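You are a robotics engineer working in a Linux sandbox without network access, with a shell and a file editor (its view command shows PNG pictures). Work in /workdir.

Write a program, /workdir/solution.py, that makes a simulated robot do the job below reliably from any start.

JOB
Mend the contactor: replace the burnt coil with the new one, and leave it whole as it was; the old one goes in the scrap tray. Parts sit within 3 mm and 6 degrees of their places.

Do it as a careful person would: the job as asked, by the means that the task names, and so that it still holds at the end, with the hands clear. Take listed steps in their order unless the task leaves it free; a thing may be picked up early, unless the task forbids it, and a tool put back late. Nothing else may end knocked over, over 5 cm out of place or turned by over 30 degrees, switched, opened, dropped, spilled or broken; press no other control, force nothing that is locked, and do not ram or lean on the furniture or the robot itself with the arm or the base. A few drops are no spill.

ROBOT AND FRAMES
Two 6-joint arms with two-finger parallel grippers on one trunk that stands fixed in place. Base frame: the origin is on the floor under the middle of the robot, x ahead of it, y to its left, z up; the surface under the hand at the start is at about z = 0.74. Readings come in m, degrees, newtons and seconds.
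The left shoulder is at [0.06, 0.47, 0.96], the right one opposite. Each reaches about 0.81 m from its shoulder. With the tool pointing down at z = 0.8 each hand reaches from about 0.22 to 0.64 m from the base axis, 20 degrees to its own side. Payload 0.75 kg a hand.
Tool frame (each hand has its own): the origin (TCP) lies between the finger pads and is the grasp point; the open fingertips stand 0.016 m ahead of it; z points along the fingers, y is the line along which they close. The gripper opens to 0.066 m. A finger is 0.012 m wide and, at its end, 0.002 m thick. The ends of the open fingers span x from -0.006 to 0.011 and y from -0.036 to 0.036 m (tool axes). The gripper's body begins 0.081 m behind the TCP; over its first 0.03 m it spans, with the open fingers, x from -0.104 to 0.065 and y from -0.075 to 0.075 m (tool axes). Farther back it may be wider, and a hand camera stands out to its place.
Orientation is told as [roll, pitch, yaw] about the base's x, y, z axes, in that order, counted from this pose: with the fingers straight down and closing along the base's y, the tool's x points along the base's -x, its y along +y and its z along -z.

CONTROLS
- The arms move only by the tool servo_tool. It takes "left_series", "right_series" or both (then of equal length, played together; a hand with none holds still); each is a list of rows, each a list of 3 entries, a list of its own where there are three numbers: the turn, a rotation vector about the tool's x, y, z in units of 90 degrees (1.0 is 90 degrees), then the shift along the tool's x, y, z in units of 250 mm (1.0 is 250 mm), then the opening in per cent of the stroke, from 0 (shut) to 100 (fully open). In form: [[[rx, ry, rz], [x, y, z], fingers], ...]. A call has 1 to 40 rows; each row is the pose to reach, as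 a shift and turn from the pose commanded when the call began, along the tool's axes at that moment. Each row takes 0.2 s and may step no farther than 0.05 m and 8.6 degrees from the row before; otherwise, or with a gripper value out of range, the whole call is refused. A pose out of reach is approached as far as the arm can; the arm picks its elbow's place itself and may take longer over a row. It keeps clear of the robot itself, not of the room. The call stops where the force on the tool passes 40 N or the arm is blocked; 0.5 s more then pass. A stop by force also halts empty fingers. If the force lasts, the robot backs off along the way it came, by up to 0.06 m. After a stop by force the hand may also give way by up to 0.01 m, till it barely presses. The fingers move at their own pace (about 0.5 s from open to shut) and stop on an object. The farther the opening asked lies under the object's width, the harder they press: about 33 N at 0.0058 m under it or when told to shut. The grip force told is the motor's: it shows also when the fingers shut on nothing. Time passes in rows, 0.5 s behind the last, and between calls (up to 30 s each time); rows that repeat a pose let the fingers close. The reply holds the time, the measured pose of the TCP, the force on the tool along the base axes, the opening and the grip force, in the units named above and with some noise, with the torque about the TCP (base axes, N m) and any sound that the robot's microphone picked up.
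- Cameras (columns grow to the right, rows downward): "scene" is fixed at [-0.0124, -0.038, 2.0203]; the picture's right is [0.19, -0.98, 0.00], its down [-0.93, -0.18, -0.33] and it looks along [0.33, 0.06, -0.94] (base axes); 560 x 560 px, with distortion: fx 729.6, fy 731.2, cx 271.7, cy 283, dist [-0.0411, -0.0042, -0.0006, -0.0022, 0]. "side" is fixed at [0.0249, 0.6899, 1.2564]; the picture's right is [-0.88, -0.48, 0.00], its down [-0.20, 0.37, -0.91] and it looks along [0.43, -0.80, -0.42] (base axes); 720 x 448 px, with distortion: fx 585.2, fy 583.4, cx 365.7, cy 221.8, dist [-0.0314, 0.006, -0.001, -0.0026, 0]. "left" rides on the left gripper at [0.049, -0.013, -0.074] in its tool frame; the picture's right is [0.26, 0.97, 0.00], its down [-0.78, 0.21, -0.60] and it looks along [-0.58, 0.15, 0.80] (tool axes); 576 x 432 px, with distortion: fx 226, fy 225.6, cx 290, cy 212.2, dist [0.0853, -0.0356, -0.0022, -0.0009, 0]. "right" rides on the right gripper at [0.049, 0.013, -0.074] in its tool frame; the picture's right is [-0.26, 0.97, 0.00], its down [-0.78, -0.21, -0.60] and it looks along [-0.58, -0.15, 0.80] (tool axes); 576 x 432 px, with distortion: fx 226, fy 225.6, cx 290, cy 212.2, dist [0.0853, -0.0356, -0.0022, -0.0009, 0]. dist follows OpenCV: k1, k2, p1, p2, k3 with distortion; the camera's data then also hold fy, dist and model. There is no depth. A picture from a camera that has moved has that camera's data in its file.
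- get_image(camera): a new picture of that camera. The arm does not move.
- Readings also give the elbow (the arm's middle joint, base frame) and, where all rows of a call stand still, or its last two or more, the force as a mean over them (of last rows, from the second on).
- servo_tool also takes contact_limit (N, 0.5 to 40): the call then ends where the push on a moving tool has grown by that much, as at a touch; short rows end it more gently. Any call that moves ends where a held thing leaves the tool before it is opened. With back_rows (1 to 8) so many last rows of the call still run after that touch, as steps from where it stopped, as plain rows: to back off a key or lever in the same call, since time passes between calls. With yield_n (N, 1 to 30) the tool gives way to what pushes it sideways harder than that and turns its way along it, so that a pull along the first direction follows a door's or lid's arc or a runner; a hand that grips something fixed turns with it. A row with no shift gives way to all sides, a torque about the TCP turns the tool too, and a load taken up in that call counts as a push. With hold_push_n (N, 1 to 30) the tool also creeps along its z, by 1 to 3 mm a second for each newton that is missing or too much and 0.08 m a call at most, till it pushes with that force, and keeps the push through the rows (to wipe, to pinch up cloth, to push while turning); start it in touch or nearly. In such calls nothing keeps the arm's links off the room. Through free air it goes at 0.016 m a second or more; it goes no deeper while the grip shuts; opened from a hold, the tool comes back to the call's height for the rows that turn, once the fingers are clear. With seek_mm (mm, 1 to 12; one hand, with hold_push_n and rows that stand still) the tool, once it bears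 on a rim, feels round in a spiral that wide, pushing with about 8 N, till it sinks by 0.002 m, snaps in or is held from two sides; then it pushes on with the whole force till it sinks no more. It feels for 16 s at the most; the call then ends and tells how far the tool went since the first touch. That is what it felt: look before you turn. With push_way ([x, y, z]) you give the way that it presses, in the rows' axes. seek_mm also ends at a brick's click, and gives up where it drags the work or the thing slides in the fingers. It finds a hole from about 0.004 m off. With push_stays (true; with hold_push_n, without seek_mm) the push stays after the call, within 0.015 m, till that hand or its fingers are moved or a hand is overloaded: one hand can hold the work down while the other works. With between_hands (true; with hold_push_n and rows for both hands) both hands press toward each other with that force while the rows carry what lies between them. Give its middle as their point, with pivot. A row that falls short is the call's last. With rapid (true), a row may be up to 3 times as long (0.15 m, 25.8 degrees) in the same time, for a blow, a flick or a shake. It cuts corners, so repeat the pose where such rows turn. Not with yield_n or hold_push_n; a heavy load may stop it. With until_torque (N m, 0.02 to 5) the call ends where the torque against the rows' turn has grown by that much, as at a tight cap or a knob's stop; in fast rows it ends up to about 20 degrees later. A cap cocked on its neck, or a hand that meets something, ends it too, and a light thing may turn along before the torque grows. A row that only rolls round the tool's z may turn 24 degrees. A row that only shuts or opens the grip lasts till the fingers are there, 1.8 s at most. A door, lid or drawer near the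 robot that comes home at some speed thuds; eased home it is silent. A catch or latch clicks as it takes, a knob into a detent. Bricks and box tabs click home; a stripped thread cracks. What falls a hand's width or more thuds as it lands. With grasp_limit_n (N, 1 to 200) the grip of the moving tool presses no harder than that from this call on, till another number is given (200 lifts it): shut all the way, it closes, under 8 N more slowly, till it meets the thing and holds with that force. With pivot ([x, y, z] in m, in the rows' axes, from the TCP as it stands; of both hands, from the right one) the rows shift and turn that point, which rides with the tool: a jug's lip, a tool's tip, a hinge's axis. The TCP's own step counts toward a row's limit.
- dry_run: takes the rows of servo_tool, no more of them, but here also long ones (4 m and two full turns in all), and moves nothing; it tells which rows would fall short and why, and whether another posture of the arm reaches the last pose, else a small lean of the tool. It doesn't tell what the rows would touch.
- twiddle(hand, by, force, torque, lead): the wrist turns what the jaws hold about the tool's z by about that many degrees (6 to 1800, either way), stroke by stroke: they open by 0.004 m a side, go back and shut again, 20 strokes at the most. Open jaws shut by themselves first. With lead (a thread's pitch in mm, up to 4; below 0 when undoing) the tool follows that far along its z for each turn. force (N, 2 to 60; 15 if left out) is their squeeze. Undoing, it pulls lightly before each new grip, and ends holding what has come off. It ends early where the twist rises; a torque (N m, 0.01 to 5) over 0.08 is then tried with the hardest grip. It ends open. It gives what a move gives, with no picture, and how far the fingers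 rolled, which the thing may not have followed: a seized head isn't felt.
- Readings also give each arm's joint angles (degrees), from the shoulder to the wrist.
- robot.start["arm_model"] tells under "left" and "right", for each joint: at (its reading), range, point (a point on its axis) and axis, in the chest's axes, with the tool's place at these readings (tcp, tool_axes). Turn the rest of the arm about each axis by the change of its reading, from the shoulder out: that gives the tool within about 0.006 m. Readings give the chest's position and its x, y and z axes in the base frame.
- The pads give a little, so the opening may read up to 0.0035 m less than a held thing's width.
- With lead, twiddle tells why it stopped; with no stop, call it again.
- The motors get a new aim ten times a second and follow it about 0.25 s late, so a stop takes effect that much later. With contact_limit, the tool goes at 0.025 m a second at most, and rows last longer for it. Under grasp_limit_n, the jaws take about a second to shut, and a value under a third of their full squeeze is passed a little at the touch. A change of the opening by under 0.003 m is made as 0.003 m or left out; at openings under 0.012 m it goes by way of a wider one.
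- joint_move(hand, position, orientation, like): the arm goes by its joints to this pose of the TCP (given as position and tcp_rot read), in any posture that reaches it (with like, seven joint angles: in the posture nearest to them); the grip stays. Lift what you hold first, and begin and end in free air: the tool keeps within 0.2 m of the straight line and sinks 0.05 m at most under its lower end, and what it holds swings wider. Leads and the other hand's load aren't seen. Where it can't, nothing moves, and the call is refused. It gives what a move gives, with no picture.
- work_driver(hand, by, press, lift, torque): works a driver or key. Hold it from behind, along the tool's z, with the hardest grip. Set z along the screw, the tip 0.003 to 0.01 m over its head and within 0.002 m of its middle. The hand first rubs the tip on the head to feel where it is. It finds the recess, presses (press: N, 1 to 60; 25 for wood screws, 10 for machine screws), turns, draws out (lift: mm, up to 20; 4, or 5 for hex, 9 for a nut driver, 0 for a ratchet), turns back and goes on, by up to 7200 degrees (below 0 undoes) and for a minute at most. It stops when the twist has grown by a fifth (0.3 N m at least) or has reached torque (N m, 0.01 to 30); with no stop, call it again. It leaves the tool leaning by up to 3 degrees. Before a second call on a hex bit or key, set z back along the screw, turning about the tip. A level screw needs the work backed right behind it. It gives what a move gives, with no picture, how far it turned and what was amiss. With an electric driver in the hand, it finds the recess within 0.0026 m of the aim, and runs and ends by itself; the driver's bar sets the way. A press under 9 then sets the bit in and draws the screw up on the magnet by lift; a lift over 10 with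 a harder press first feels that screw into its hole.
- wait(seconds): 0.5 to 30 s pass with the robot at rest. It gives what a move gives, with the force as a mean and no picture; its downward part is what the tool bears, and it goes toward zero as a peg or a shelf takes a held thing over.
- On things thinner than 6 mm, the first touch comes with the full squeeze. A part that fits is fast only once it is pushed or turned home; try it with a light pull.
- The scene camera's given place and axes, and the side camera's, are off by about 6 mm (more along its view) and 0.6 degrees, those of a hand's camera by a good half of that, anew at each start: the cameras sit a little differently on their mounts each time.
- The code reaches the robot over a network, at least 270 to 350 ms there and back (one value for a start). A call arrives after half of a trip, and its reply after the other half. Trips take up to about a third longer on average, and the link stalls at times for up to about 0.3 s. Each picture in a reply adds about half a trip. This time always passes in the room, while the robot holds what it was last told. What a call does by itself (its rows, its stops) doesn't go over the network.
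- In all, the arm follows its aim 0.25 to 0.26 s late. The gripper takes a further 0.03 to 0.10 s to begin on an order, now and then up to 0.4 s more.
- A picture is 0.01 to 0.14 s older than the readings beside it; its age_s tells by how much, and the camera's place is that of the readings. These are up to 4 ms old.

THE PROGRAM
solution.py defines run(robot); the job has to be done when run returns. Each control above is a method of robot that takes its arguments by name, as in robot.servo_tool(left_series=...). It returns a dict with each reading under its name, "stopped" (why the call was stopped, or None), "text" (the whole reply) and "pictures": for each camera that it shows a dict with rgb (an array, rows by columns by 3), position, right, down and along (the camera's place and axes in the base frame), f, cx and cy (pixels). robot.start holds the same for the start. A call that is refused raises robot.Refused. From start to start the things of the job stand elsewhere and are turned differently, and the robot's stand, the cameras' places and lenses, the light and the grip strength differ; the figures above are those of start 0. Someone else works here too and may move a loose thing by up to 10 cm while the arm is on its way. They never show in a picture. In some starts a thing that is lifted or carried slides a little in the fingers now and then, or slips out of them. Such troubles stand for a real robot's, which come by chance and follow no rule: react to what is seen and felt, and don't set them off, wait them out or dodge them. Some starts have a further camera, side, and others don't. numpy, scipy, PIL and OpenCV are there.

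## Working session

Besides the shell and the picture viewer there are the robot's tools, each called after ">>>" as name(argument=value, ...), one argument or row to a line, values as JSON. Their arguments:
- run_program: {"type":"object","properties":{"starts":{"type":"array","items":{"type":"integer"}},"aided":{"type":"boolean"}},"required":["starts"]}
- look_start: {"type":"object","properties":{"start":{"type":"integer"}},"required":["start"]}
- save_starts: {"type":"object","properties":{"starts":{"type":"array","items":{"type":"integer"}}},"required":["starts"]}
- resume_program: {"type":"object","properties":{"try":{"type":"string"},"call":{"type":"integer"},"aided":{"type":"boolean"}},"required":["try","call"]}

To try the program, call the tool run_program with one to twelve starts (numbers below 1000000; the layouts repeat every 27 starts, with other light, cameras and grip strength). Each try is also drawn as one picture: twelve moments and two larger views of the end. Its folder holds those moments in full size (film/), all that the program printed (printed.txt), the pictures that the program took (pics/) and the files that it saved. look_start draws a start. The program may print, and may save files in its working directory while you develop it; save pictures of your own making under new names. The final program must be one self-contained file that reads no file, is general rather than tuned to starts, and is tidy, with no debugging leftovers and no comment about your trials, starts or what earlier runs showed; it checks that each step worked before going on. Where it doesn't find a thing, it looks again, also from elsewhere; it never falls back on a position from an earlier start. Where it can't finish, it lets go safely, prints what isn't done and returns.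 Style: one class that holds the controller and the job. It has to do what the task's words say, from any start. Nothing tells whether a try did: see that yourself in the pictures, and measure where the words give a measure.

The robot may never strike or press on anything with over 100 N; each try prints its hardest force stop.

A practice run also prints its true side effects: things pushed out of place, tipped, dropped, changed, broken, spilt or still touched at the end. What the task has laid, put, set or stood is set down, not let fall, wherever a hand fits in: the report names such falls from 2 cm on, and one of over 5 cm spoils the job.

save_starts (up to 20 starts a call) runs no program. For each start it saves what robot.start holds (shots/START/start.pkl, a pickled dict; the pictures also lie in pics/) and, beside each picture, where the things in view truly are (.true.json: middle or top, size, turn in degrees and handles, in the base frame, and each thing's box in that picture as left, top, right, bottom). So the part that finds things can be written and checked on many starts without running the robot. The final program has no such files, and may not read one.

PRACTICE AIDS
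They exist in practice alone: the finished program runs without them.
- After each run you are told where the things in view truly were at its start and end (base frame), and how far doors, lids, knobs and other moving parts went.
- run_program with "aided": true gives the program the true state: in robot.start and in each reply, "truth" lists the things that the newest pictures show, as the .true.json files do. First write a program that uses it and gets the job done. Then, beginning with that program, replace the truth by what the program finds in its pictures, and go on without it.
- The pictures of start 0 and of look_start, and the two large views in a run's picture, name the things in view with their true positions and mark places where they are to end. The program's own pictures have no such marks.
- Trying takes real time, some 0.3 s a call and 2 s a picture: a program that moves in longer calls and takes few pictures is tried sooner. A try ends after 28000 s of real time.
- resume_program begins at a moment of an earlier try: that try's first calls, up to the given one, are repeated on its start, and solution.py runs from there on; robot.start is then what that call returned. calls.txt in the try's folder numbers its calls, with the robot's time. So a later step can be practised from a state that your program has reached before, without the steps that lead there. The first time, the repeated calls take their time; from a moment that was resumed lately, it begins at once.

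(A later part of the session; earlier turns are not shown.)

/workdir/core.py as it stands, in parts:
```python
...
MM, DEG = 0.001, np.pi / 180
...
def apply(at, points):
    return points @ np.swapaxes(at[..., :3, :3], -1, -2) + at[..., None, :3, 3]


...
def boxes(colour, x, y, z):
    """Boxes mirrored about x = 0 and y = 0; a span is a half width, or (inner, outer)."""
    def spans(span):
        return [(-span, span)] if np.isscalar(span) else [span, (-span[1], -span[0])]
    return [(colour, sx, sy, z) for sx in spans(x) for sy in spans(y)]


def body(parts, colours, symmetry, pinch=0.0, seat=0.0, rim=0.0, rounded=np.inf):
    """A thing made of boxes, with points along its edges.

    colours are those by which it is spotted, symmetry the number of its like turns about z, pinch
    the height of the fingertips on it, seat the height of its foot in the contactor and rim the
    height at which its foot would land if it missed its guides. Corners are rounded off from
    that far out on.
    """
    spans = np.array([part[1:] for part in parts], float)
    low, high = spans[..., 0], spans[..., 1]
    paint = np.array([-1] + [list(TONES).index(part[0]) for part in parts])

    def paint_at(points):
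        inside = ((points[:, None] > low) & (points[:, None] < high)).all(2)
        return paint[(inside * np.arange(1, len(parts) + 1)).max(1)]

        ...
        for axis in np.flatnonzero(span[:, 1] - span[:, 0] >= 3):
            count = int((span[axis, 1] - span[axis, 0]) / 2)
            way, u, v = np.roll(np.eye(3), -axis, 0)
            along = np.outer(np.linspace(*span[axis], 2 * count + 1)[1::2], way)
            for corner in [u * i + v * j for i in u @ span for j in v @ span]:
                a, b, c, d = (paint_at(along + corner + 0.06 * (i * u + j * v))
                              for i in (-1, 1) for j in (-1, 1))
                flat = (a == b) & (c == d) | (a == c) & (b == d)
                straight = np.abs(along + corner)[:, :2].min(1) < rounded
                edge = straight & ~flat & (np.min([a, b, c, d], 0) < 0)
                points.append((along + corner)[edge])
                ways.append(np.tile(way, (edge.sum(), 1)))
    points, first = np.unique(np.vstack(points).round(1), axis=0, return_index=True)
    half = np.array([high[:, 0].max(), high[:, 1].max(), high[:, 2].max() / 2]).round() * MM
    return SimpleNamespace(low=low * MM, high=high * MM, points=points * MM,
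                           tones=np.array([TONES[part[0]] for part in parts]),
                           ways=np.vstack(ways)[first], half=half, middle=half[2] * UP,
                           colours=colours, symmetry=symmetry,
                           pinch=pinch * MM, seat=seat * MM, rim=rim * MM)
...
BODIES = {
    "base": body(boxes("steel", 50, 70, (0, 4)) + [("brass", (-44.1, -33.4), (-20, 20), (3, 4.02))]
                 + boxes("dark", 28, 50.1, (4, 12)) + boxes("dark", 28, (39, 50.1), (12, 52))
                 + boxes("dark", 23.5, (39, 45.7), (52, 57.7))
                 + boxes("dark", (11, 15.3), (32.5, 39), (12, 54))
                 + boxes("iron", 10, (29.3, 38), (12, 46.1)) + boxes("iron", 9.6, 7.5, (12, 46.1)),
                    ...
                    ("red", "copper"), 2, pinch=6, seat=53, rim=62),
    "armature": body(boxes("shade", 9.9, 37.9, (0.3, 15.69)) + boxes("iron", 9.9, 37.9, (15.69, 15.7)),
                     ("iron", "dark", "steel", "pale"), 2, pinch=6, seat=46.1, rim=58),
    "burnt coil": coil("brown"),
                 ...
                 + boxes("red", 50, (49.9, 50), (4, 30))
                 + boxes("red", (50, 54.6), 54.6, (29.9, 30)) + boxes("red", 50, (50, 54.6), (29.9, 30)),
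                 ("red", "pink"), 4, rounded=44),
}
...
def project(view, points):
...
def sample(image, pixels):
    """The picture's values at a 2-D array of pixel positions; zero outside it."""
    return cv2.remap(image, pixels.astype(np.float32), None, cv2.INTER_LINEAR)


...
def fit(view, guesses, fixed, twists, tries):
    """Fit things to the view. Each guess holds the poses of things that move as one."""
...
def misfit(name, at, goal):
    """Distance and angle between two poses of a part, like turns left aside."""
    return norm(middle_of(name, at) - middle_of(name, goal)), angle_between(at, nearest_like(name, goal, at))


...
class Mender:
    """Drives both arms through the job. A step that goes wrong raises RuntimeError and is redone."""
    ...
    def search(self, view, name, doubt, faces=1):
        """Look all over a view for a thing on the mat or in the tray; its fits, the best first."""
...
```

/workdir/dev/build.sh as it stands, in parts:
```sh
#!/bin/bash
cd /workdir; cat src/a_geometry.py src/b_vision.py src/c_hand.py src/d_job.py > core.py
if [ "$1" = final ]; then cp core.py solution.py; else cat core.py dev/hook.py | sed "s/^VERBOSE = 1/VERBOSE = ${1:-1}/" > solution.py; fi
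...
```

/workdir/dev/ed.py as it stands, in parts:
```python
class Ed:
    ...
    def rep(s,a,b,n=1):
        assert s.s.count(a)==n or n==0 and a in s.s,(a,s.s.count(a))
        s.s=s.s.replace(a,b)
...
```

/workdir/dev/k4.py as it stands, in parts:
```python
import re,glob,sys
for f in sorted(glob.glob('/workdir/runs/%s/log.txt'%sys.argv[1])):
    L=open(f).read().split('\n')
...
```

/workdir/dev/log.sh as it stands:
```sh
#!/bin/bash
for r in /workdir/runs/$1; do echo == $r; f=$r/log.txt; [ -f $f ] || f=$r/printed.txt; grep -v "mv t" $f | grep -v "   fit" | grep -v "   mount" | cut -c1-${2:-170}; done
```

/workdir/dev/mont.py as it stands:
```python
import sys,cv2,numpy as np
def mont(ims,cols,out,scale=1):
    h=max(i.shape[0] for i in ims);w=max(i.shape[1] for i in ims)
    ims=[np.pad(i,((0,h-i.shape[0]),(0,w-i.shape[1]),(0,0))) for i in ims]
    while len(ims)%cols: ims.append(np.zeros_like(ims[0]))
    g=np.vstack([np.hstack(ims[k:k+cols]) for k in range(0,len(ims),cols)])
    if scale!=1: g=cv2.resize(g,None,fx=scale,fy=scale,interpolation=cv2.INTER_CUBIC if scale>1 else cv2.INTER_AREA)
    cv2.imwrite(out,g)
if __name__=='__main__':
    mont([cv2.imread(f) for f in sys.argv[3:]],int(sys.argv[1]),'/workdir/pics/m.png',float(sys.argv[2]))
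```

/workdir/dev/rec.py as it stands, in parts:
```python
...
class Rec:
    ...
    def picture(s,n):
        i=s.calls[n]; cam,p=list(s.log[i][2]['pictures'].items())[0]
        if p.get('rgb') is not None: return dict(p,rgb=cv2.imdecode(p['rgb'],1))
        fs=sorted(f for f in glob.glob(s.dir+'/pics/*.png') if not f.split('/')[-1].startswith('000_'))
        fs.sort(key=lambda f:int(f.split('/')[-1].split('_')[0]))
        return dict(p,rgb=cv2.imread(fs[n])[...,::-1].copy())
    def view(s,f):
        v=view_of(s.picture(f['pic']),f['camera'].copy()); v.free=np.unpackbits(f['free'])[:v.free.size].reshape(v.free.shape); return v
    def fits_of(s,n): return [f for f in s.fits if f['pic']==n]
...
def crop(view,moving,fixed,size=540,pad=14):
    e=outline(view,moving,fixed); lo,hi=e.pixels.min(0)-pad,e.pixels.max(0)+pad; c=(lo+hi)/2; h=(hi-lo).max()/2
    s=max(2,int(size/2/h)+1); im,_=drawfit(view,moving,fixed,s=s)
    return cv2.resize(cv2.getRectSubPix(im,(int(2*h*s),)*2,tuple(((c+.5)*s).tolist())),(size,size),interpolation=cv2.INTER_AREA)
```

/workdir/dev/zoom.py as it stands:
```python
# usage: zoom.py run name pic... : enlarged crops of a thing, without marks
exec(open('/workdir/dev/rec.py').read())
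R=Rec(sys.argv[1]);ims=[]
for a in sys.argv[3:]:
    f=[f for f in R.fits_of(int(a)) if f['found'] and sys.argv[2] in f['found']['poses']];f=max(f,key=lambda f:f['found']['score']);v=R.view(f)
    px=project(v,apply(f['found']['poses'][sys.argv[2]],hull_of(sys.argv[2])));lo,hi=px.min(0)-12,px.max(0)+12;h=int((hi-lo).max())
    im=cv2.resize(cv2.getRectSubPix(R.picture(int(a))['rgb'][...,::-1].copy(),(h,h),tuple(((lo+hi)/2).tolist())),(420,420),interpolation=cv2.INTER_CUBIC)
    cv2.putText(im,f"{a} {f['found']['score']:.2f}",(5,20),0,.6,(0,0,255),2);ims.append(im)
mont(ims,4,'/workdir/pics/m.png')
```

```bash
cd /workdir && python3 dev/zoom.py 017_start7 armature 12 27 28 29 31 32 33 34 36 37 38 2>&1 | tail -3; dev/log.sh 017_start7 150 | sed -n 1,200p | grep -n -i -E "PLAN|Trouble|SEARCH|grip " | head -50
```

```text
2:  t=8 p0 SEARCH base 0.86/410 [396.3  135.24] up=[0. 0. 1.]; 0.33/486 [595.46 -25.09] up=[0. 0. 1.]; 0.08/338 [ 334.77 -164.82] up=[0. 0. 1.];
3:  t=8 p0 SEARCH tray 0.64/297 [399.39 -78.66] up=[0. 0. 1.]; 0.08/299 [ 461.62 -144.66] up=[0. 0. 1.]; 0.09/309 [ 358.28 -120.08] up=[0. 0. 1.];
4:  t=8 p0 SEARCH new coil 0.83/154 [486.6  178.87] up=[0. 0. 1.]; 0.84/134 [486.57 178.52] up=[0. 0. 1.]; 0.47/118 [472.69 178.95] up=[0. 0. 1.];
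5:t=8 call 3 p1 PLAN cover->aside left via=aside up=[0. 0. 1.]>[0. 0. 1.] from [396.27 154.74 822.  ] lean -0 span 0.465 roll 47 to [379.98 339.5  770. 
7:  t=36 grip 55.1 F=[-8.0, 7.1, 3.9] skew=[ 0.04 -1.79 -2.89] off=[ -5.48 -13.25   0.38]
10:t=52 call 26 p5 PLAN carrier->aside left via=aside up=[0. 0. 1.]>[0. 0. 1.] from [396.3  132.74 817.  ] lean -0 span 0.479 roll 46 to [280.  277.5 764
12:  t=68 grip 31.3 F=[-6.4, 4.4, 3.9] skew=[-0.04 -1.84 -2.95] off=[ -5.09 -13.15   1.28]
14:t=83 call 47 p9 PLAN armature->aside left via=aside up=[0. 0. 1.]>[0. 0. 1.] from [396.3  132.74 810.1 ] lean -0 span 0.479 roll 45 to [280.  137.5 76
16:  t=98 grip 19.4 F=[-5.3, 5.0, 3.8] skew=[-0.02 -1.96 -2.9 ] off=[ -5.1  -13.12   1.53]
17:  t=101 p11 grip moved [-0.74  0.91  1.01] [ 0.14  0.07 -0.06]
19:t=114 call 69 p13 PLAN burnt coil->tray left via=tray up=[0. 0. 1.]>[0. 0. 1.] from [396.29 142.07 780.84] lean 30 span 0.406 roll 96 to [394.56 -73.8
21:  t=136 grip 47.6 F=[-1.2, 2.9, 4.7] skew=[ 1.01 -3.07 -2.27] off=[-6.63 -8.82 -0.96]
23:t=156 call 96 p17 PLAN new coil->seat left via=seat up=[0. 0. 1.]>[0. 0. 1.] from [486.73 181.37 770.  ] lean -0 span 0.515 roll -121 to [396.3  132.7
25:  t=182 grip 47.3 F=[-7.6, 5.7, 4.9] skew=[ 0.19 -2.22 -2.89] off=[ -5.1  -13.12   0.93]
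30:t=213 call 129 p23 PLAN armature->seat left via=seat up=[ 0. -0.  1.]>[0. 0. 1.] from [281.12 138.48 764.  ] lean 0 span 0.398 roll 36 to [396.3  132.
32:  t=225 grip 19.4 F=[0.5, 0.3, 9.2] skew=[ 0.05 -1.77 -2.89] off=[ -5.48 -13.25   1.37]
34:Trouble: the armature left the fingers.
35:  t=240 p26 SEARCH armature 0.62/96 [298.93 142.08] up=[0. 0. 1.]; 0.49/95 [300.81 138.68] up=[0. 0. 1.]; 0.47/83 [644.72 332.06] up=[0. 0. 1.];
36:  t=246 p27 SEARCH armature 0.62/184 [300.95 142.1 ] up=[1. 0. 0.]; 0.65/186 [303.27 141.95] up=[0. 0. 1.]; 0.51/193 [300.74 136.51] up=[1. 0. 0.]; 0.
37:t=246 call 148 p28 PLAN armature->seat right via=aside up=[1. 0. 0.]>[ 0. -1.  0.] from [300.54 131.14 764.5 ] lean 45 span 0.520 roll -76 to [270.25 
39:  t=282 grip 15.4 F=[-4.3, -10.6, 7.7] skew=[ 0.02 -0.01  0.  ] off=[-3.31 -9.2   2.41]
41:t=302 call 172 p32 PLAN armature->seat left via=aside up=[ 0. -1. -0.]>[0. 0. 1.] from [267.04  48.4  792.5 ] lean 45 span 0.448 roll 127 to [280.   1
43:  t=336 grip 19.4 F=[2.1, -1.9, 4.2] skew=[ 0.92 -3.16 -2.26] off=[-6.63 -8.82 -4.  ]
44:  t=342 p34 grip moved [-1.51 -0.44  0.58] [-0.04  0.   -0.32]
46:t=352 call 199 p36 PLAN armature->seat left via=seat up=[-0.  0.  1.]>[0. 0. 1.] from [281.4  158.71 764.  ] lean -0 span 0.382 roll 36 to [396.3  132
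48:  t=367 grip 19.4 F=[-0.7, 1.8, 7.9] skew=[ 0.05 -1.79 -2.89] off=[ -5.48 -13.25   1.43]
49:  t=372 p39 grip moved [ 1.19 -0.66 -0.99] [-0.01  0.12 -0.03]
54:t=394 call 230 p44 PLAN carrier->seat left via=seat up=[-0.  0.  1.]>[0. 0. 1.] from [280.56 276.12 764.  ] lean -0 span 0.293 roll 52 to [396.3  132.
56:  t=410 grip 31.3 F=[-6.9, 3.9, 4.0] skew=[ 0.36 -1.95 -2.89] off=[ -5.48 -13.25   1.29]
61:t=430 call 255 p50 PLAN cover->seat left via=seat up=[-0. -0.  1.]>[0. 0. 1.] from [381.82 338.48 770.  ] lean 0 span 0.348 roll 69 to [396.27 154.74 
63:  t=451 grip 55.1 F=[-3.7, 3.0, 4.9] skew=[ 0.11 -3.06 -2.16] off=[-6.46 -7.78  1.45]
68:  t=488 grip 0.0 F=[3.4, -2.0, -7.3] skew=[-0.04 -1.79 -3.22] off=[ -5.26 -12.24   2.15]
```

View /workdir/pics/m.png

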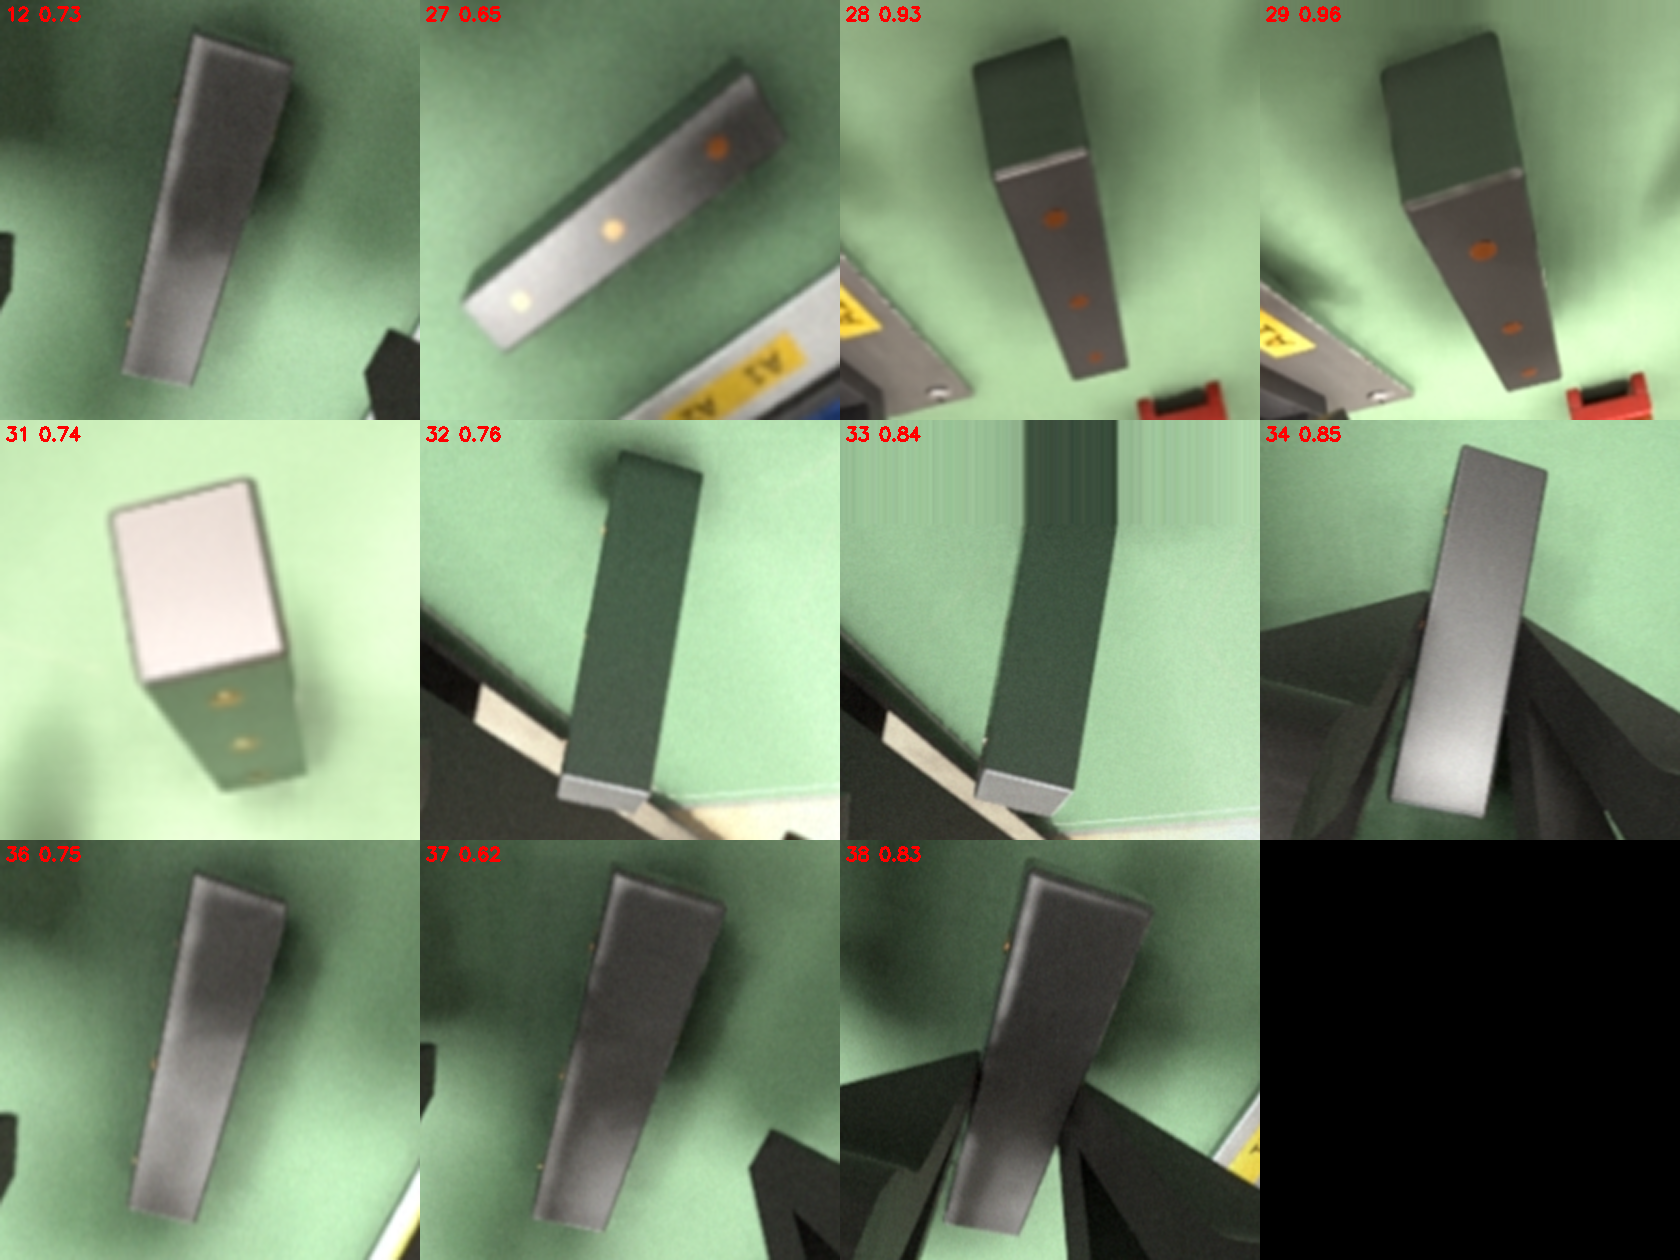

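```bash
cd /workdir && for r in runs/01[2-7]_*; do f=$r/log.txt; [ -f $f ] && grep -H -E "^Trouble|Not done" $f | sed 's#runs/##; s#/log.txt##'; done; echo; for r in runs/01[5-7]_*; do echo -n "$r: "; grep -E "fit p[0-9]+ \['tray'\]" $r/log.txt | grep -v "fit p0 " | awk '{print $2,$4,$5,$6}' | tr '\n' ';'; echo; done; cat dev/rec.py; ls runs/017_start25
```

```text
016_start12:Trouble: the carrier is not where it was expected.
016_start14:Trouble: the armature is not where it was expected.
016_start14:Trouble: there is no way to move the armature.
016_start14:Trouble: there is no way to move the armature.
016_start14:Trouble: there is no way to move the armature.
016_start14:Trouble: there is no way to move the armature.
016_start14:Trouble: there is no way to move the armature.
016_start14:Trouble: there is no way to move the armature.
016_start14:Trouble: there is no way to move the armature.
016_start14:Trouble: there is no way to move the armature.
016_start14:Trouble: there is no way to move the armature.
016_start14:Not done: armature to seat, carrier to seat, cover to seat
016_start16:Trouble: the new coil left the fingers.
016_start16:Trouble: stopped in row 1 (right hand): the force on the tool passed its limit at 40 N (the readings are from after the stop); the commanded pose is now the measured one.
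016_start17:Trouble: stopped in row 4 (right hand): the force on the tool passed its limit at 40 N (the readings are from after the stop); the commanded pose is now the measured one.
016_start17:Trouble: the armature is not where it was expected.
016_start18:Trouble: the burnt coil is not where it was expected.
016_start20:Trouble: the carrier is not where it was expected.
016_start7:Trouble: the new coil left the fingers.
016_start7:Trouble: the cover does not go in.
017_start12:Trouble: the carrier is not where it was expected.
017_start17:Trouble: stopped in row 4 (right hand): the force on the tool passed its limit at 40 N (the readings are from after the stop); the commanded pose is now the measured one.
017_start17:Trouble: the burnt coil left the fingers.
017_start25:Trouble: the tray is not where it was expected.
017_start26:Trouble: the cover left the fingers.
017_start7:Trouble: the armature left the fingers.

runs/015_start10: p16 s=0.60 n=620 u=1.8;
runs/015_start11: p19 s=0.74 n=531 u=1.1;
runs/015_start13: p15 s=0.48 n=584 u=0.6;
runs/015_start22: p19 s=0.68 n=574 u=0.7;
runs/015_start6: p15 s=0.67 n=460 u=0.9;
runs/015_start7: 
runs/015_start8: p15 s=0.68 n=431 u=1.0;
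runs/015_start9: p19 s=0.71 n=540 u=0.5;
runs/016_start12: p15 s=0.65 n=645 u=1.5;
runs/016_start14: p19 s=0.67 n=575 u=1.4;
runs/016_start15: p15 s=0.70 n=541 u=0.5;
runs/016_start16: p15 s=0.66 n=442 u=0.6;
runs/016_start17: p15 s=0.66 n=503 u=1.0;
runs/016_start18: p25 s=0.61 n=587 u=2.2;
runs/016_start19: p15 s=0.67 n=418 u=0.9;
runs/016_start20: p19 s=0.65 n=666 u=1.0;
runs/016_start21: p19 s=0.62 n=625 u=1.5;
runs/016_start23: p19 s=0.71 n=603 u=1.3;
runs/016_start24: p19 s=0.63 n=627 u=0.7;
runs/016_start7: p19 s=0.66 n=614 u=1.1;
runs/017_start12: p15 s=0.65 n=646 u=1.5;
runs/017_start14: p19 s=0.67 n=587 u=1.3;
runs/017_start17: p18 s=0.71 n=504 u=0.7;
runs/017_start25: p15 s=0.40 n=483 u=2.2;p18 s=0.78 n=300 u=2.8;p18 s=0.32 n=326 u=3.3;p18 s=0.15 n=334 u=1.8;p19 s=0.16 n=710 u=2.1;p19 s=0.49 n=682 u=2.3;p19 s=0.72 n=682 u=3.6;
runs/017_start26: p19 s=0.69 n=574 u=0.8;
runs/017_start7: p15 s=0.61 n=429 u=1.6;
import sys,pickle,glob,time,json
exec(open('/workdir/core.py').read())
sys.path.insert(0,'/workdir/dev')
from mont import mont
np.set_printoptions(suppress=True,precision=2,linewidth=170)
class Rec:
    def __init__(s,run):
        s.dir=glob.glob(f'/workdir/runs/{run}')[0]; d=pickle.load(open(s.dir+'/record.pkl','rb')); s.__dict__.update(d)
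        s.calls=[i for i,c in enumerate(s.log) if c[0]=='get_image']
    def picture(s,n):
        i=s.calls[n]; cam,p=list(s.log[i][2]['pictures'].items())[0]
        if p.get('rgb') is not None: return dict(p,rgb=cv2.imdecode(p['rgb'],1))
        fs=sorted(f for f in glob.glob(s.dir+'/pics/*.png') if not f.split('/')[-1].startswith('000_'))
        fs.sort(key=lambda f:int(f.split('/')[-1].split('_')[0]))
        return dict(p,rgb=cv2.imread(fs[n])[...,::-1].copy())
    def view(s,f):
        v=view_of(s.picture(f['pic']),f['camera'].copy()); v.free=np.unpackbits(f['free'])[:v.free.size].reshape(v.free.shape); return v
    def fits_of(s,n): return [f for f in s.fits if f['pic']==n]
def drawfit(view,moving,fixed,im=None,s=2,col=(0,255,255)):
    if im is None:
        im=cv2.resize((np.clip((view.tone**2-8)/255,0,1)**.7*255).astype(np.uint8)[...,::-1],None,fx=s,fy=s,interpolation=cv2.INTER_CUBIC)
    e=outline(view,moving,fixed)
    off=np.arange(-1,1.1,.25)
    r=response(view.sharp,e,e.pixels[:,None]+off[:,None]*e.normals[:,None]).max(1) if len(e.pixels) else []
    for u,c,k in zip(e.pixels,e.crease,r): cv2.circle(im,tuple(np.round(((u+.5)*s-.5)*16).astype(int).tolist()),14,(255,0,255) if k<.2 else (255,255,0) if c else col,-1,cv2.LINE_AA,4)
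    return im,e
def crop(view,moving,fixed,size=540,pad=14):
    e=outline(view,moving,fixed); lo,hi=e.pixels.min(0)-pad,e.pixels.max(0)+pad; c=(lo+hi)/2; h=(hi-lo).max()/2
    s=max(2,int(size/2/h)+1); im,_=drawfit(view,moving,fixed,s=s)
    return cv2.resize(cv2.getRectSubPix(im,(int(2*h*s),)*2,tuple(((c+.5)*s).tolist())),(size,size),interpolation=cv2.INTER_AREA)
calls.txt
film
film.png
log.txt
pics
printed.txt
record.pkl
solution.py
```

```bash
cd /workdir && cat > dev/t1.py <<'EOF'
exec(open('/workdir/dev/rec.py').read())
ims=[]
for a in sys.argv[1:]:
    r,p=a.split(':');R=Rec(r)
    f=[f for f in R.fits_of(int(p)) if 'tray' in f['guesses'][0]][-1];v=R.view(f)
    im=crop(v,f['found']['poses'],f['fixed'],size=640);cv2.putText(im,f"{a} {f['found']['score']:.2f}",(5,20),0,.6,(0,0,255),2);ims.append(im)
mont(ims,3,'/workdir/pics/m.png')
EOF
python3 dev/t1.py 017_start25:15 015_start13:15 015_start10:16 016_start18:25 017_start7:15 017_start25:19
```

```text
(no output)
```

View /workdir/pics/m.png

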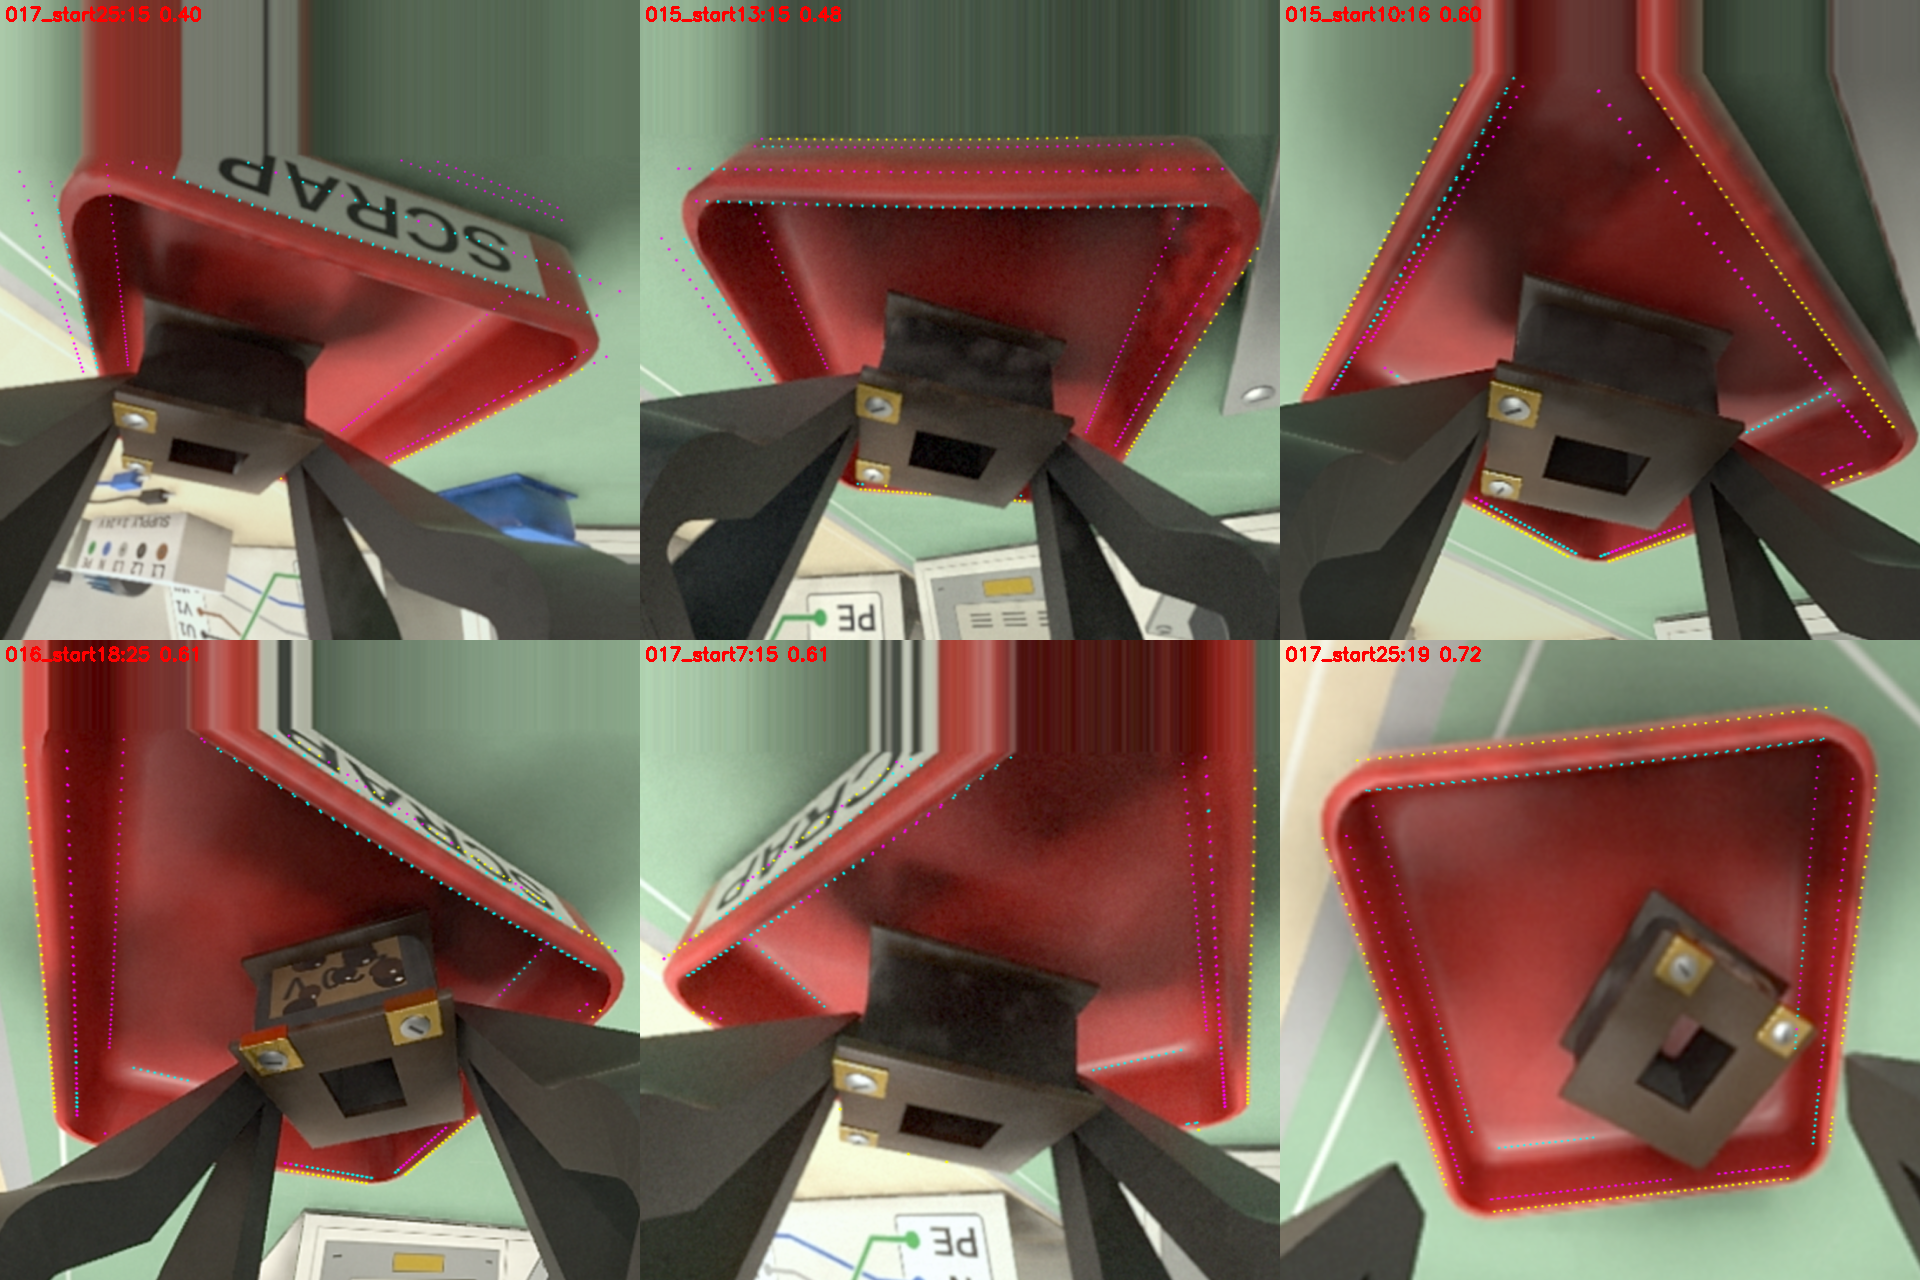

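```bash
cd /workdir && cat > dev/t2.py <<'EOF'
exec(open('/workdir/dev/rec.py').read())
cases=[]
for r in sorted(glob.glob('/workdir/runs/01[5-7]_*')):
    R=Rec(r.split('/')[-1])
    fs=[f for f in R.fits if 'tray' in f['guesses'][0] and f['pic']>0 and len(f['guesses'])==1]
    if fs: cases.append((r.split('/')[-1],fs[0],R.view(fs[0])))
def tray(out=54.6,inn=50,top=30,foot=50,lip=0.1,mode=0):
    b=body(boxes("red", foot, foot, (0, 4)) + boxes("red", (inn-.1, inn), inn, (4, top))
                 + boxes("red", inn, (inn-.1, inn), (4, top))
                 + boxes("red", (inn, out), out, (top-lip, top)) + boxes("red", inn, (inn, out), (top-lip, top)),
                 ("red", "pink"), 4, rounded=44)
    if mode:
        k=(b.points[:,2]>(top-lip-.2)*MM)|((b.points[:,2]<.5*MM)&(mode==1)); b.points,b.ways=b.points[k],b.ways[k]
    return b
def ev(**k):
    BODIES['tray']=tray(**k); o=[]
    for n,f,v in cases:
        r=fit(v,f['guesses'],f['fixed'],f['twists'],f['tries']); o.append((r.score,r.surprise))
    o=np.array(o); print(k,'mean %.3f u %.2f'%(o[:,0].mean(),o[:,1].mean()),np.sort(o[:,0])[:5],np.sort(o[:,1])[-3:],flush=True); return o
if __name__=='__main__':
    ev(); ev(mode=1); ev(mode=2)
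    for foot in (44,46,48): ev(mode=1,foot=foot)
    for out,inn in ((54,50),(53.5,50),(54,49.5),(54,49),(55,50)): ev(mode=2,out=out,inn=inn)
    for lip in (1,2,3): ev(mode=2,lip=lip,out=54)
EOF
time python3 dev/t2.py
```

```text
{} mean 0.647 u 1.14 [0.4  0.48 0.6  0.61 0.61] [1.82 2.15 2.17]
{'mode': 1} mean 0.696 u 1.07 [0.48 0.54 0.63 0.63 0.64] [1.55 1.73 2.1 ]
{'mode': 2} mean 0.705 u 1.05 [0.54 0.62 0.63 0.63 0.66] [1.55 1.99 2.12]
{'mode': 1, 'foot': 44} mean 0.614 u 1.05 [0.5  0.51 0.51 0.52 0.55] [1.54 2.04 2.1 ]
{'mode': 1, 'foot': 46} mean 0.658 u 1.14 [0.51 0.53 0.56 0.57 0.59] [1.95 2.03 2.13]
{'mode': 1, 'foot': 48} mean 0.704 u 1.09 [0.54 0.6  0.63 0.65 0.67] [1.88 2.03 2.12]
{'mode': 2, 'out': 54, 'inn': 50} mean 0.724 u 1.09 [0.54 0.66 0.67 0.71 0.71] [1.61 1.85 2.17]
{'mode': 2, 'out': 53.5, 'inn': 50} mean 0.731 u 1.17 [0.48 0.67 0.68 0.68 0.68] [1.6  1.82 2.16]
{'mode': 2, 'out': 54, 'inn': 49.5} mean 0.705 u 1.08 [0.53 0.61 0.66 0.67 0.67] [1.52 2.11 2.13]
{'mode': 2, 'out': 54, 'inn': 49} mean 0.701 u 1.16 [0.54 0.61 0.66 0.67 0.67] [1.66 2.14 2.21]
{'mode': 2, 'out': 55, 'inn': 50} mean 0.705 u 1.08 [0.54 0.59 0.65 0.66 0.67] [1.67 2.09 2.2 ]
{'mode': 2, 'lip': 1, 'out': 54} mean 0.664 u 1.08 [0.44 0.54 0.54 0.59 0.61] [1.6  1.92 2.03]
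{'mode': 2, 'lip': 2, 'out': 54} mean 0.656 u 1.07 [0.4  0.53 0.55 0.57 0.58] [1.63 1.78 2.07]
{'mode': 2, 'lip': 3, 'out': 54} mean 0.659 u 1.05 [0.45 0.54 0.58 0.59 0.61] [1.53 1.86 2.12]
real	9m4.923s
user	8m50.910s
sys	1m8.308s
```

```bash
cd /workdir && ls dev; cat dev/v4.py; cat dev/ed.py; cat > dev/t3.py <<'EOF'
exec(open('/workdir/dev/rec.py').read())
R=Rec('017_start7');ims=[]
for p in (27,28,29):
    f=max([f for f in R.fits_of(p) if f['found'] and 'armature' in f['found']['poses'] and abs(f['found']['poses']['armature'][2,0])>.8],key=lambda f:f['found']['score']);v=R.view(f);at=f['found']['poses']['armature']
    s=np.sign(at[2,0]); Y,Z=np.meshgrid(np.arange(-40,40,.1),np.arange(-2,18,.1))
    P=np.dstack([0*Y+9.9*s,Y,Z])*MM
    im=sample(R.picture(p)['rgb'].astype(np.float32),project(v,apply(at,P)))
    red=im[...,0]-im[...,2]; m=(red>.55*red.max()).astype(np.uint8); n,l,st,c=cv2.connectedComponentsWithStats(m)
    print(p,[(round(c[i][0]*.1-40,1),round(c[i][1]*.1-2,1),st[i][2]*.1,st[i][3]*.1) for i in range(1,n)])
EOF
python3 dev/t3.py
```

```text
ba.py
base.pkl
base.py
build.sh
bundle.py
chaos.py
ctl0.py
ed.py
emb.py
f1.py
f2.py
fit0.py
fixed.txt
full.py
geo.py
hook.py
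k1.py
k2.py
k3.py
k4.py
k5.py
k6.py
k7.py
log.sh
m1.py
m2.py
m3.py
m4.py
m5.py
m6.py
m7.py
mont.py
p1.py
p2.py
p3.py
poses006.pkl
rec.py
replay.py
resume.py
s1.py
sh.py
snaps.py
t1.py
t10.py
t11.py
t13.py
t14.py
t2.py
t3.py
t4.py
t5.py
t6.py
t7.py
t8.py
t9.py
v1.py
v2.py
v3.py
v4.py
zoom.py
exec(open('/workdir/dev/rec.py').read())
rng=np.random.default_rng(0)
for d in sorted(glob.glob('/workdir/runs/016_*'))[int(sys.argv[1])::4]:
    R=Rec(d.split('/')[-1]);seen=set()
    for f in R.fits:
        n=list(f['guesses'][0])[0]
        if f['tries']==30 and f['found'] and f['found']['score']>.45 and n not in seen and n!='tray' and f['guesses'][0][n][2,3]<.745:
            seen.add(n);v=R.view(f);m=Mender(SimpleNamespace(start=R.start));m.things=dict(f['fixed']);true=f['found']['poses'][n]
            t0=time.time();r=m.search(v,n,f['twists'][:6],6);t=time.time()-t0
            print(d[-7:],f['pic'],n,f"{f['found']['score']:.2f}",*[f'| {x.score:.2f}/{x.evidence:.0f} {misfit(n,x.at,true)[0]*1000:.0f}mm {misfit(n,x.at,true)[1]/DEG:.0f}d' for x in r],f'{t:.0f}s',flush=True)
class Ed:
    def __init__(s,p): s.p='/workdir/'+p; s.s=open(s.p).read()
    def __enter__(s): return s
    def __exit__(s,t,*a):
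        if t is None: open(s.p,'w').write(s.s)
    def rep(s,a,b,n=1):
        assert s.s.count(a)==n or n==0 and a in s.s,(a,s.s.count(a))
        s.s=s.s.replace(a,b)
    def between(s,a,b,new):
        i=s.s.index(a);j=s.s.index(b,i);s.s=s.s[:i]+new+s.s[j:]
27 [(np.float64(0.0), np.float64(8.0), np.float64(4.2), np.float64(4.0)), (np.float64(25.8), np.float64(8.1), np.float64(3.7), np.float64(3.8000000000000003))]
28 [(np.float64(-26.8), np.float64(7.9), np.float64(3.8000000000000003), np.float64(3.6)), (np.float64(-1.2), np.float64(7.9), np.float64(4.2), np.float64(3.4000000000000004)), (np.float64(24.4), np.float64(7.9), np.float64(4.3), np.float64(2.5))]
29 [(np.float64(-26.3), np.float64(7.8), np.float64(4.1000000000000005), np.float64(3.8000000000000003)), (np.float64(0.0), np.float64(7.8), np.float64(4.2), np.float64(3.4000000000000004)), (np.float64(26.4), np.float64(8.0), np.float64(4.6000000000000005), np.float64(2.9000000000000004))]
```

```bash
cd /workdir && cp -r src src_v017 && python3 - <<'EOF'
exec(open('dev/ed.py').read())
with Ed('src/a_geometry.py') as e:
    e.rep('rim=0.0, rounded=np.inf):','rim=0.0, crisp=None):')
    e.rep('''    height at which its foot would land if it missed its guides. Corners are rounded off from
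    that far out on.
''','''    height at which its foot would land if it missed its guides. Of a rounded thing, crisp picks
    the points at which an edge shows.
''')
    e.rep('''                straight = np.abs(along + corner)[:, :2].min(1) < rounded
                edge = straight & ~flat & (np.min([a, b, c, d], 0) < 0)
''','''                edge = ~flat & (np.min([a, b, c, d], 0) < 0) & (crisp(along + corner) if crisp else True)
''')
    e.rep('''boxes("iron", 9.9, 37.9, (15.69, 15.7)),''','''boxes("iron", 9.9, 37.9, (15.69, 15.7))
                     + boxes("copper", 9.92, 1.8, (6.2, 9.8)) + boxes("copper", 9.92, (24.4, 28), (6.2, 9.8)),''')
    e.rep('''boxes("red", (50, 54.6), 54.6, (29.9, 30)) + boxes("red", 50, (50, 54.6), (29.9, 30)),
                 ("red", "pink"), 4, rounded=44),''','''boxes("red", (50, 54), 54, (29.9, 30)) + boxes("red", 50, (50, 54), (29.9, 30)),
                 ("red", "pink"), 4, crisp=lambda p: (np.abs(p[:, :2]).min(1) < 44) & (p[:, 2] > 29)),''')
EOF
cp core.py /tmp/core_old.py; dev/build.sh 1
cat > dev/t4.py <<'EOF'
exec(open('/workdir/dev/rec.py').read())
print(len(BODIES['armature'].points),len(BODIES['tray'].points))
# scene search of the tray
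for d in sorted(glob.glob('/workdir/runs/01[5-7]_*')):
    R=Rec(d.split('/')[-1]); fs=[f for f in R.fits_of(0) if 'tray' in f['guesses'][0]]
    if not fs: continue
    old=max(fs,key=lambda f:f['found']['score'] if f['found'] else 0); v=R.view(old); m=Mender(SimpleNamespace(start=R.start));m.things=dict(old['fixed'])
    r=m.search(v,'tray',np.zeros((0,6)))
    print(d[-12:],f"{old['found']['score']:.2f}",*[f'| {x.score:.2f}/{x.size:.0f} {misfit("tray",x.at,old["found"]["poses"]["tray"])[0]*1000:.1f}mm {misfit("tray",x.at,old["found"]["poses"]["tray"])[1]/DEG:.1f}d' for x in r],flush=True)
EOF
cat > dev/t5.py <<'EOF'
exec(open('/workdir/dev/rec.py').read())
o=[]
for d in sorted(glob.glob('/workdir/runs/01[67]_*')):
    R=Rec(d.split('/')[-1]); best={}
    for f in R.fits:
        if list(f['guesses'][0])==['armature'] and len(f['guesses'])==1 and f['found'] and f['tries'] in (30,12,6):
            r=fit(R.view(f),f['guesses'],f['fixed'],f['twists'],f['tries']); a,b=misfit('armature',r.poses['armature'],f['found']['poses']['armature'])
            o.append((f['tries'],f['found']['score'],r.score,a*1000,b/DEG))
            if a>.7*MM or abs(r.score-f['found']['score'])>.07: print(d[-12:],f['pic'],np.array(o[-1]),flush=True)
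o=np.array(o)
for t in (30,12,6): k=o[o[:,0]==t]; print(t,len(k),k.mean(0),k.min(0))
EOF
export OMP_NUM_THREADS=1 OPENBLAS_NUM_THREADS=1; (python3 dev/t4.py > /tmp/t4.txt 2>&1 &) ; timeout 560 python3 dev/t5.py; cat /tmp/t4.txt
```

```text
1253 core.py
/016_start12 12 [30.    0.6   0.61  0.84  0.1 ]
/016_start15 24 [30.    0.58  0.52  1.41  0.03]
/016_start17 27 [12.    0.67  0.67  1.85  0.6 ]
/016_start19 28 [12.    0.52  0.61  5.88  0.34]
/016_start23 28 [30.    0.6   0.61  1.67  0.05]
/016_start24 33 [12.    0.54  0.62  3.14  0.45]
s/016_start7 30 [30.    0.68  0.69  1.34  0.03]
/017_start12 23 [30.    0.65  0.69  7.34  0.06]
/017_start14 12 [30.    0.81  0.83  0.9   0.08]
/017_start14 28 [30.    0.69  0.72  1.82  0.01]
/017_start17 27 [30.    0.78  0.83  1.21  0.01]
/017_start25 36 [12.    0.63  0.72  0.14  0.21]
s/017_start7 35 [30.    0.68  0.69  1.63  0.15]
s/017_start7 36 [30.    0.75  0.66  0.05  0.03]
30 65 [30.    0.68  0.68  0.34  0.08] [30.    0.03  0.03  0.    0.  ]
12 83 [12.    0.72  0.72  0.18  0.07] [12.    0.49  0.49  0.    0.  ]
6 17 [6.   0.81 0.81 0.04 0.01] [6.   0.71 0.7  0.   0.  ]
236 704
/015_start10 0.59 | 0.57/194 0.9mm 0.5d | 0.27/213 89.1mm 5.8d | 0.09/158 85.1mm 36.0d
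/015_start11 0.71 | 0.71/213 0.3mm 0.1d | 0.23/210 87.5mm 16.0d | 0.08/189 80.9mm 43.8d
/015_start13 0.81 | 0.82/270 0.4mm 0.2d | 0.33/261 93.0mm 32.3d | 0.26/211 78.9mm 21.8d
/015_start22 0.52 | 0.71/280 0.7mm 0.1d | 0.10/164 74.2mm 43.5d | 0.07/239 77.5mm 31.3d
s/015_start6 0.75 | 0.62/208 0.8mm 0.1d | 0.10/211 61.9mm 15.1d | 0.09/226 68.0mm 15.3d
s/015_start7 0.64 | 0.63/223 0.5mm 0.0d | 0.30/213 61.0mm 0.2d | 0.03/202 93.7mm 17.3d
s/015_start8 0.68 | 0.65/172 0.8mm 0.1d | 0.28/174 54.7mm 0.2d | 0.07/170 82.8mm 31.0d
s/015_start9 0.64 | 0.76/269 1.0mm 0.1d | 0.05/193 46.7mm 33.4d | 0.10/258 51.6mm 32.9d
/016_start12 0.68 | 0.80/293 0.6mm 0.2d | 0.14/207 71.6mm 41.8d | 0.06/223 96.0mm 34.0d
/016_start14 0.64 | 0.69/247 0.5mm 0.1d | 0.28/210 59.2mm 0.5d | 0.21/252 59.5mm 0.4d
/016_start15 0.74 | 0.63/251 8.7mm 0.3d | 0.15/179 74.5mm 25.9d | 0.13/260 96.0mm 27.7d
/016_start16 0.73 | 0.69/239 0.6mm 0.1d | 0.22/250 85.1mm 5.8d | 0.09/238 77.8mm 34.3d
/016_start17 0.79 | 0.75/280 2.9mm 0.4d | 0.32/272 77.1mm 41.2d | 0.02/224 61.9mm 41.9d
/016_start18 0.63 | 0.62/193 0.8mm 0.0d | 0.28/178 65.6mm 0.2d | 0.07/237 79.6mm 43.5d
/016_start19 0.73 | 0.74/230 0.8mm 0.1d | 0.12/120 78.8mm 27.2d | 0.14/181 96.1mm 30.8d
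/016_start20 0.65 | 0.70/220 0.6mm 0.0d | 0.03/172 88.1mm 30.7d | 0.07/209 67.2mm 31.2d
/016_start21 0.64 | 0.69/296 0.4mm 0.1d | 0.14/232 60.7mm 29.5d | 0.09/239 62.3mm 15.7d
/016_start23 0.64 | 0.68/285 0.4mm 0.0d | 0.07/230 63.4mm 16.8d | 0.05/227 56.3mm 32.9d
/016_start24 0.70 | 0.72/253 0.9mm 0.5d | 0.24/212 93.3mm 37.7d | 0.09/210 109.9mm 35.6d
s/016_start7 0.64 | 0.63/223 0.6mm 0.0d | 0.30/213 60.2mm 0.0d | 0.03/202 93.3mm 17.2d
/017_start12 0.68 | 0.80/293 0.6mm 0.2d | 0.14/207 71.5mm 41.7d | 0.07/221 96.7mm 34.2d
/017_start14 0.65 | 0.69/247 0.5mm 0.2d | 0.28/210 59.2mm 0.5d | 0.21/252 59.4mm 0.4d
/017_start17 0.79 | 0.75/280 2.9mm 0.4d | 0.32/272 77.1mm 41.2d | 0.09/240 38.2mm 25.0d
/017_start25 0.72 | 0.71/283 2.3mm 0.2d | 0.24/290 57.4mm 38.1d | 0.16/288 58.3mm 42.6d
/017_start26 0.70 | 0.70/236 0.3mm 0.1d | 0.38/249 80.3mm 0.2d | 0.07/256 73.3mm 44.3d
s/017_start7 0.64 | 0.63/223 0.6mm 0.0d | 0.30/213 60.5mm 0.0d | 0.03/202 94.0mm 17.2d
```

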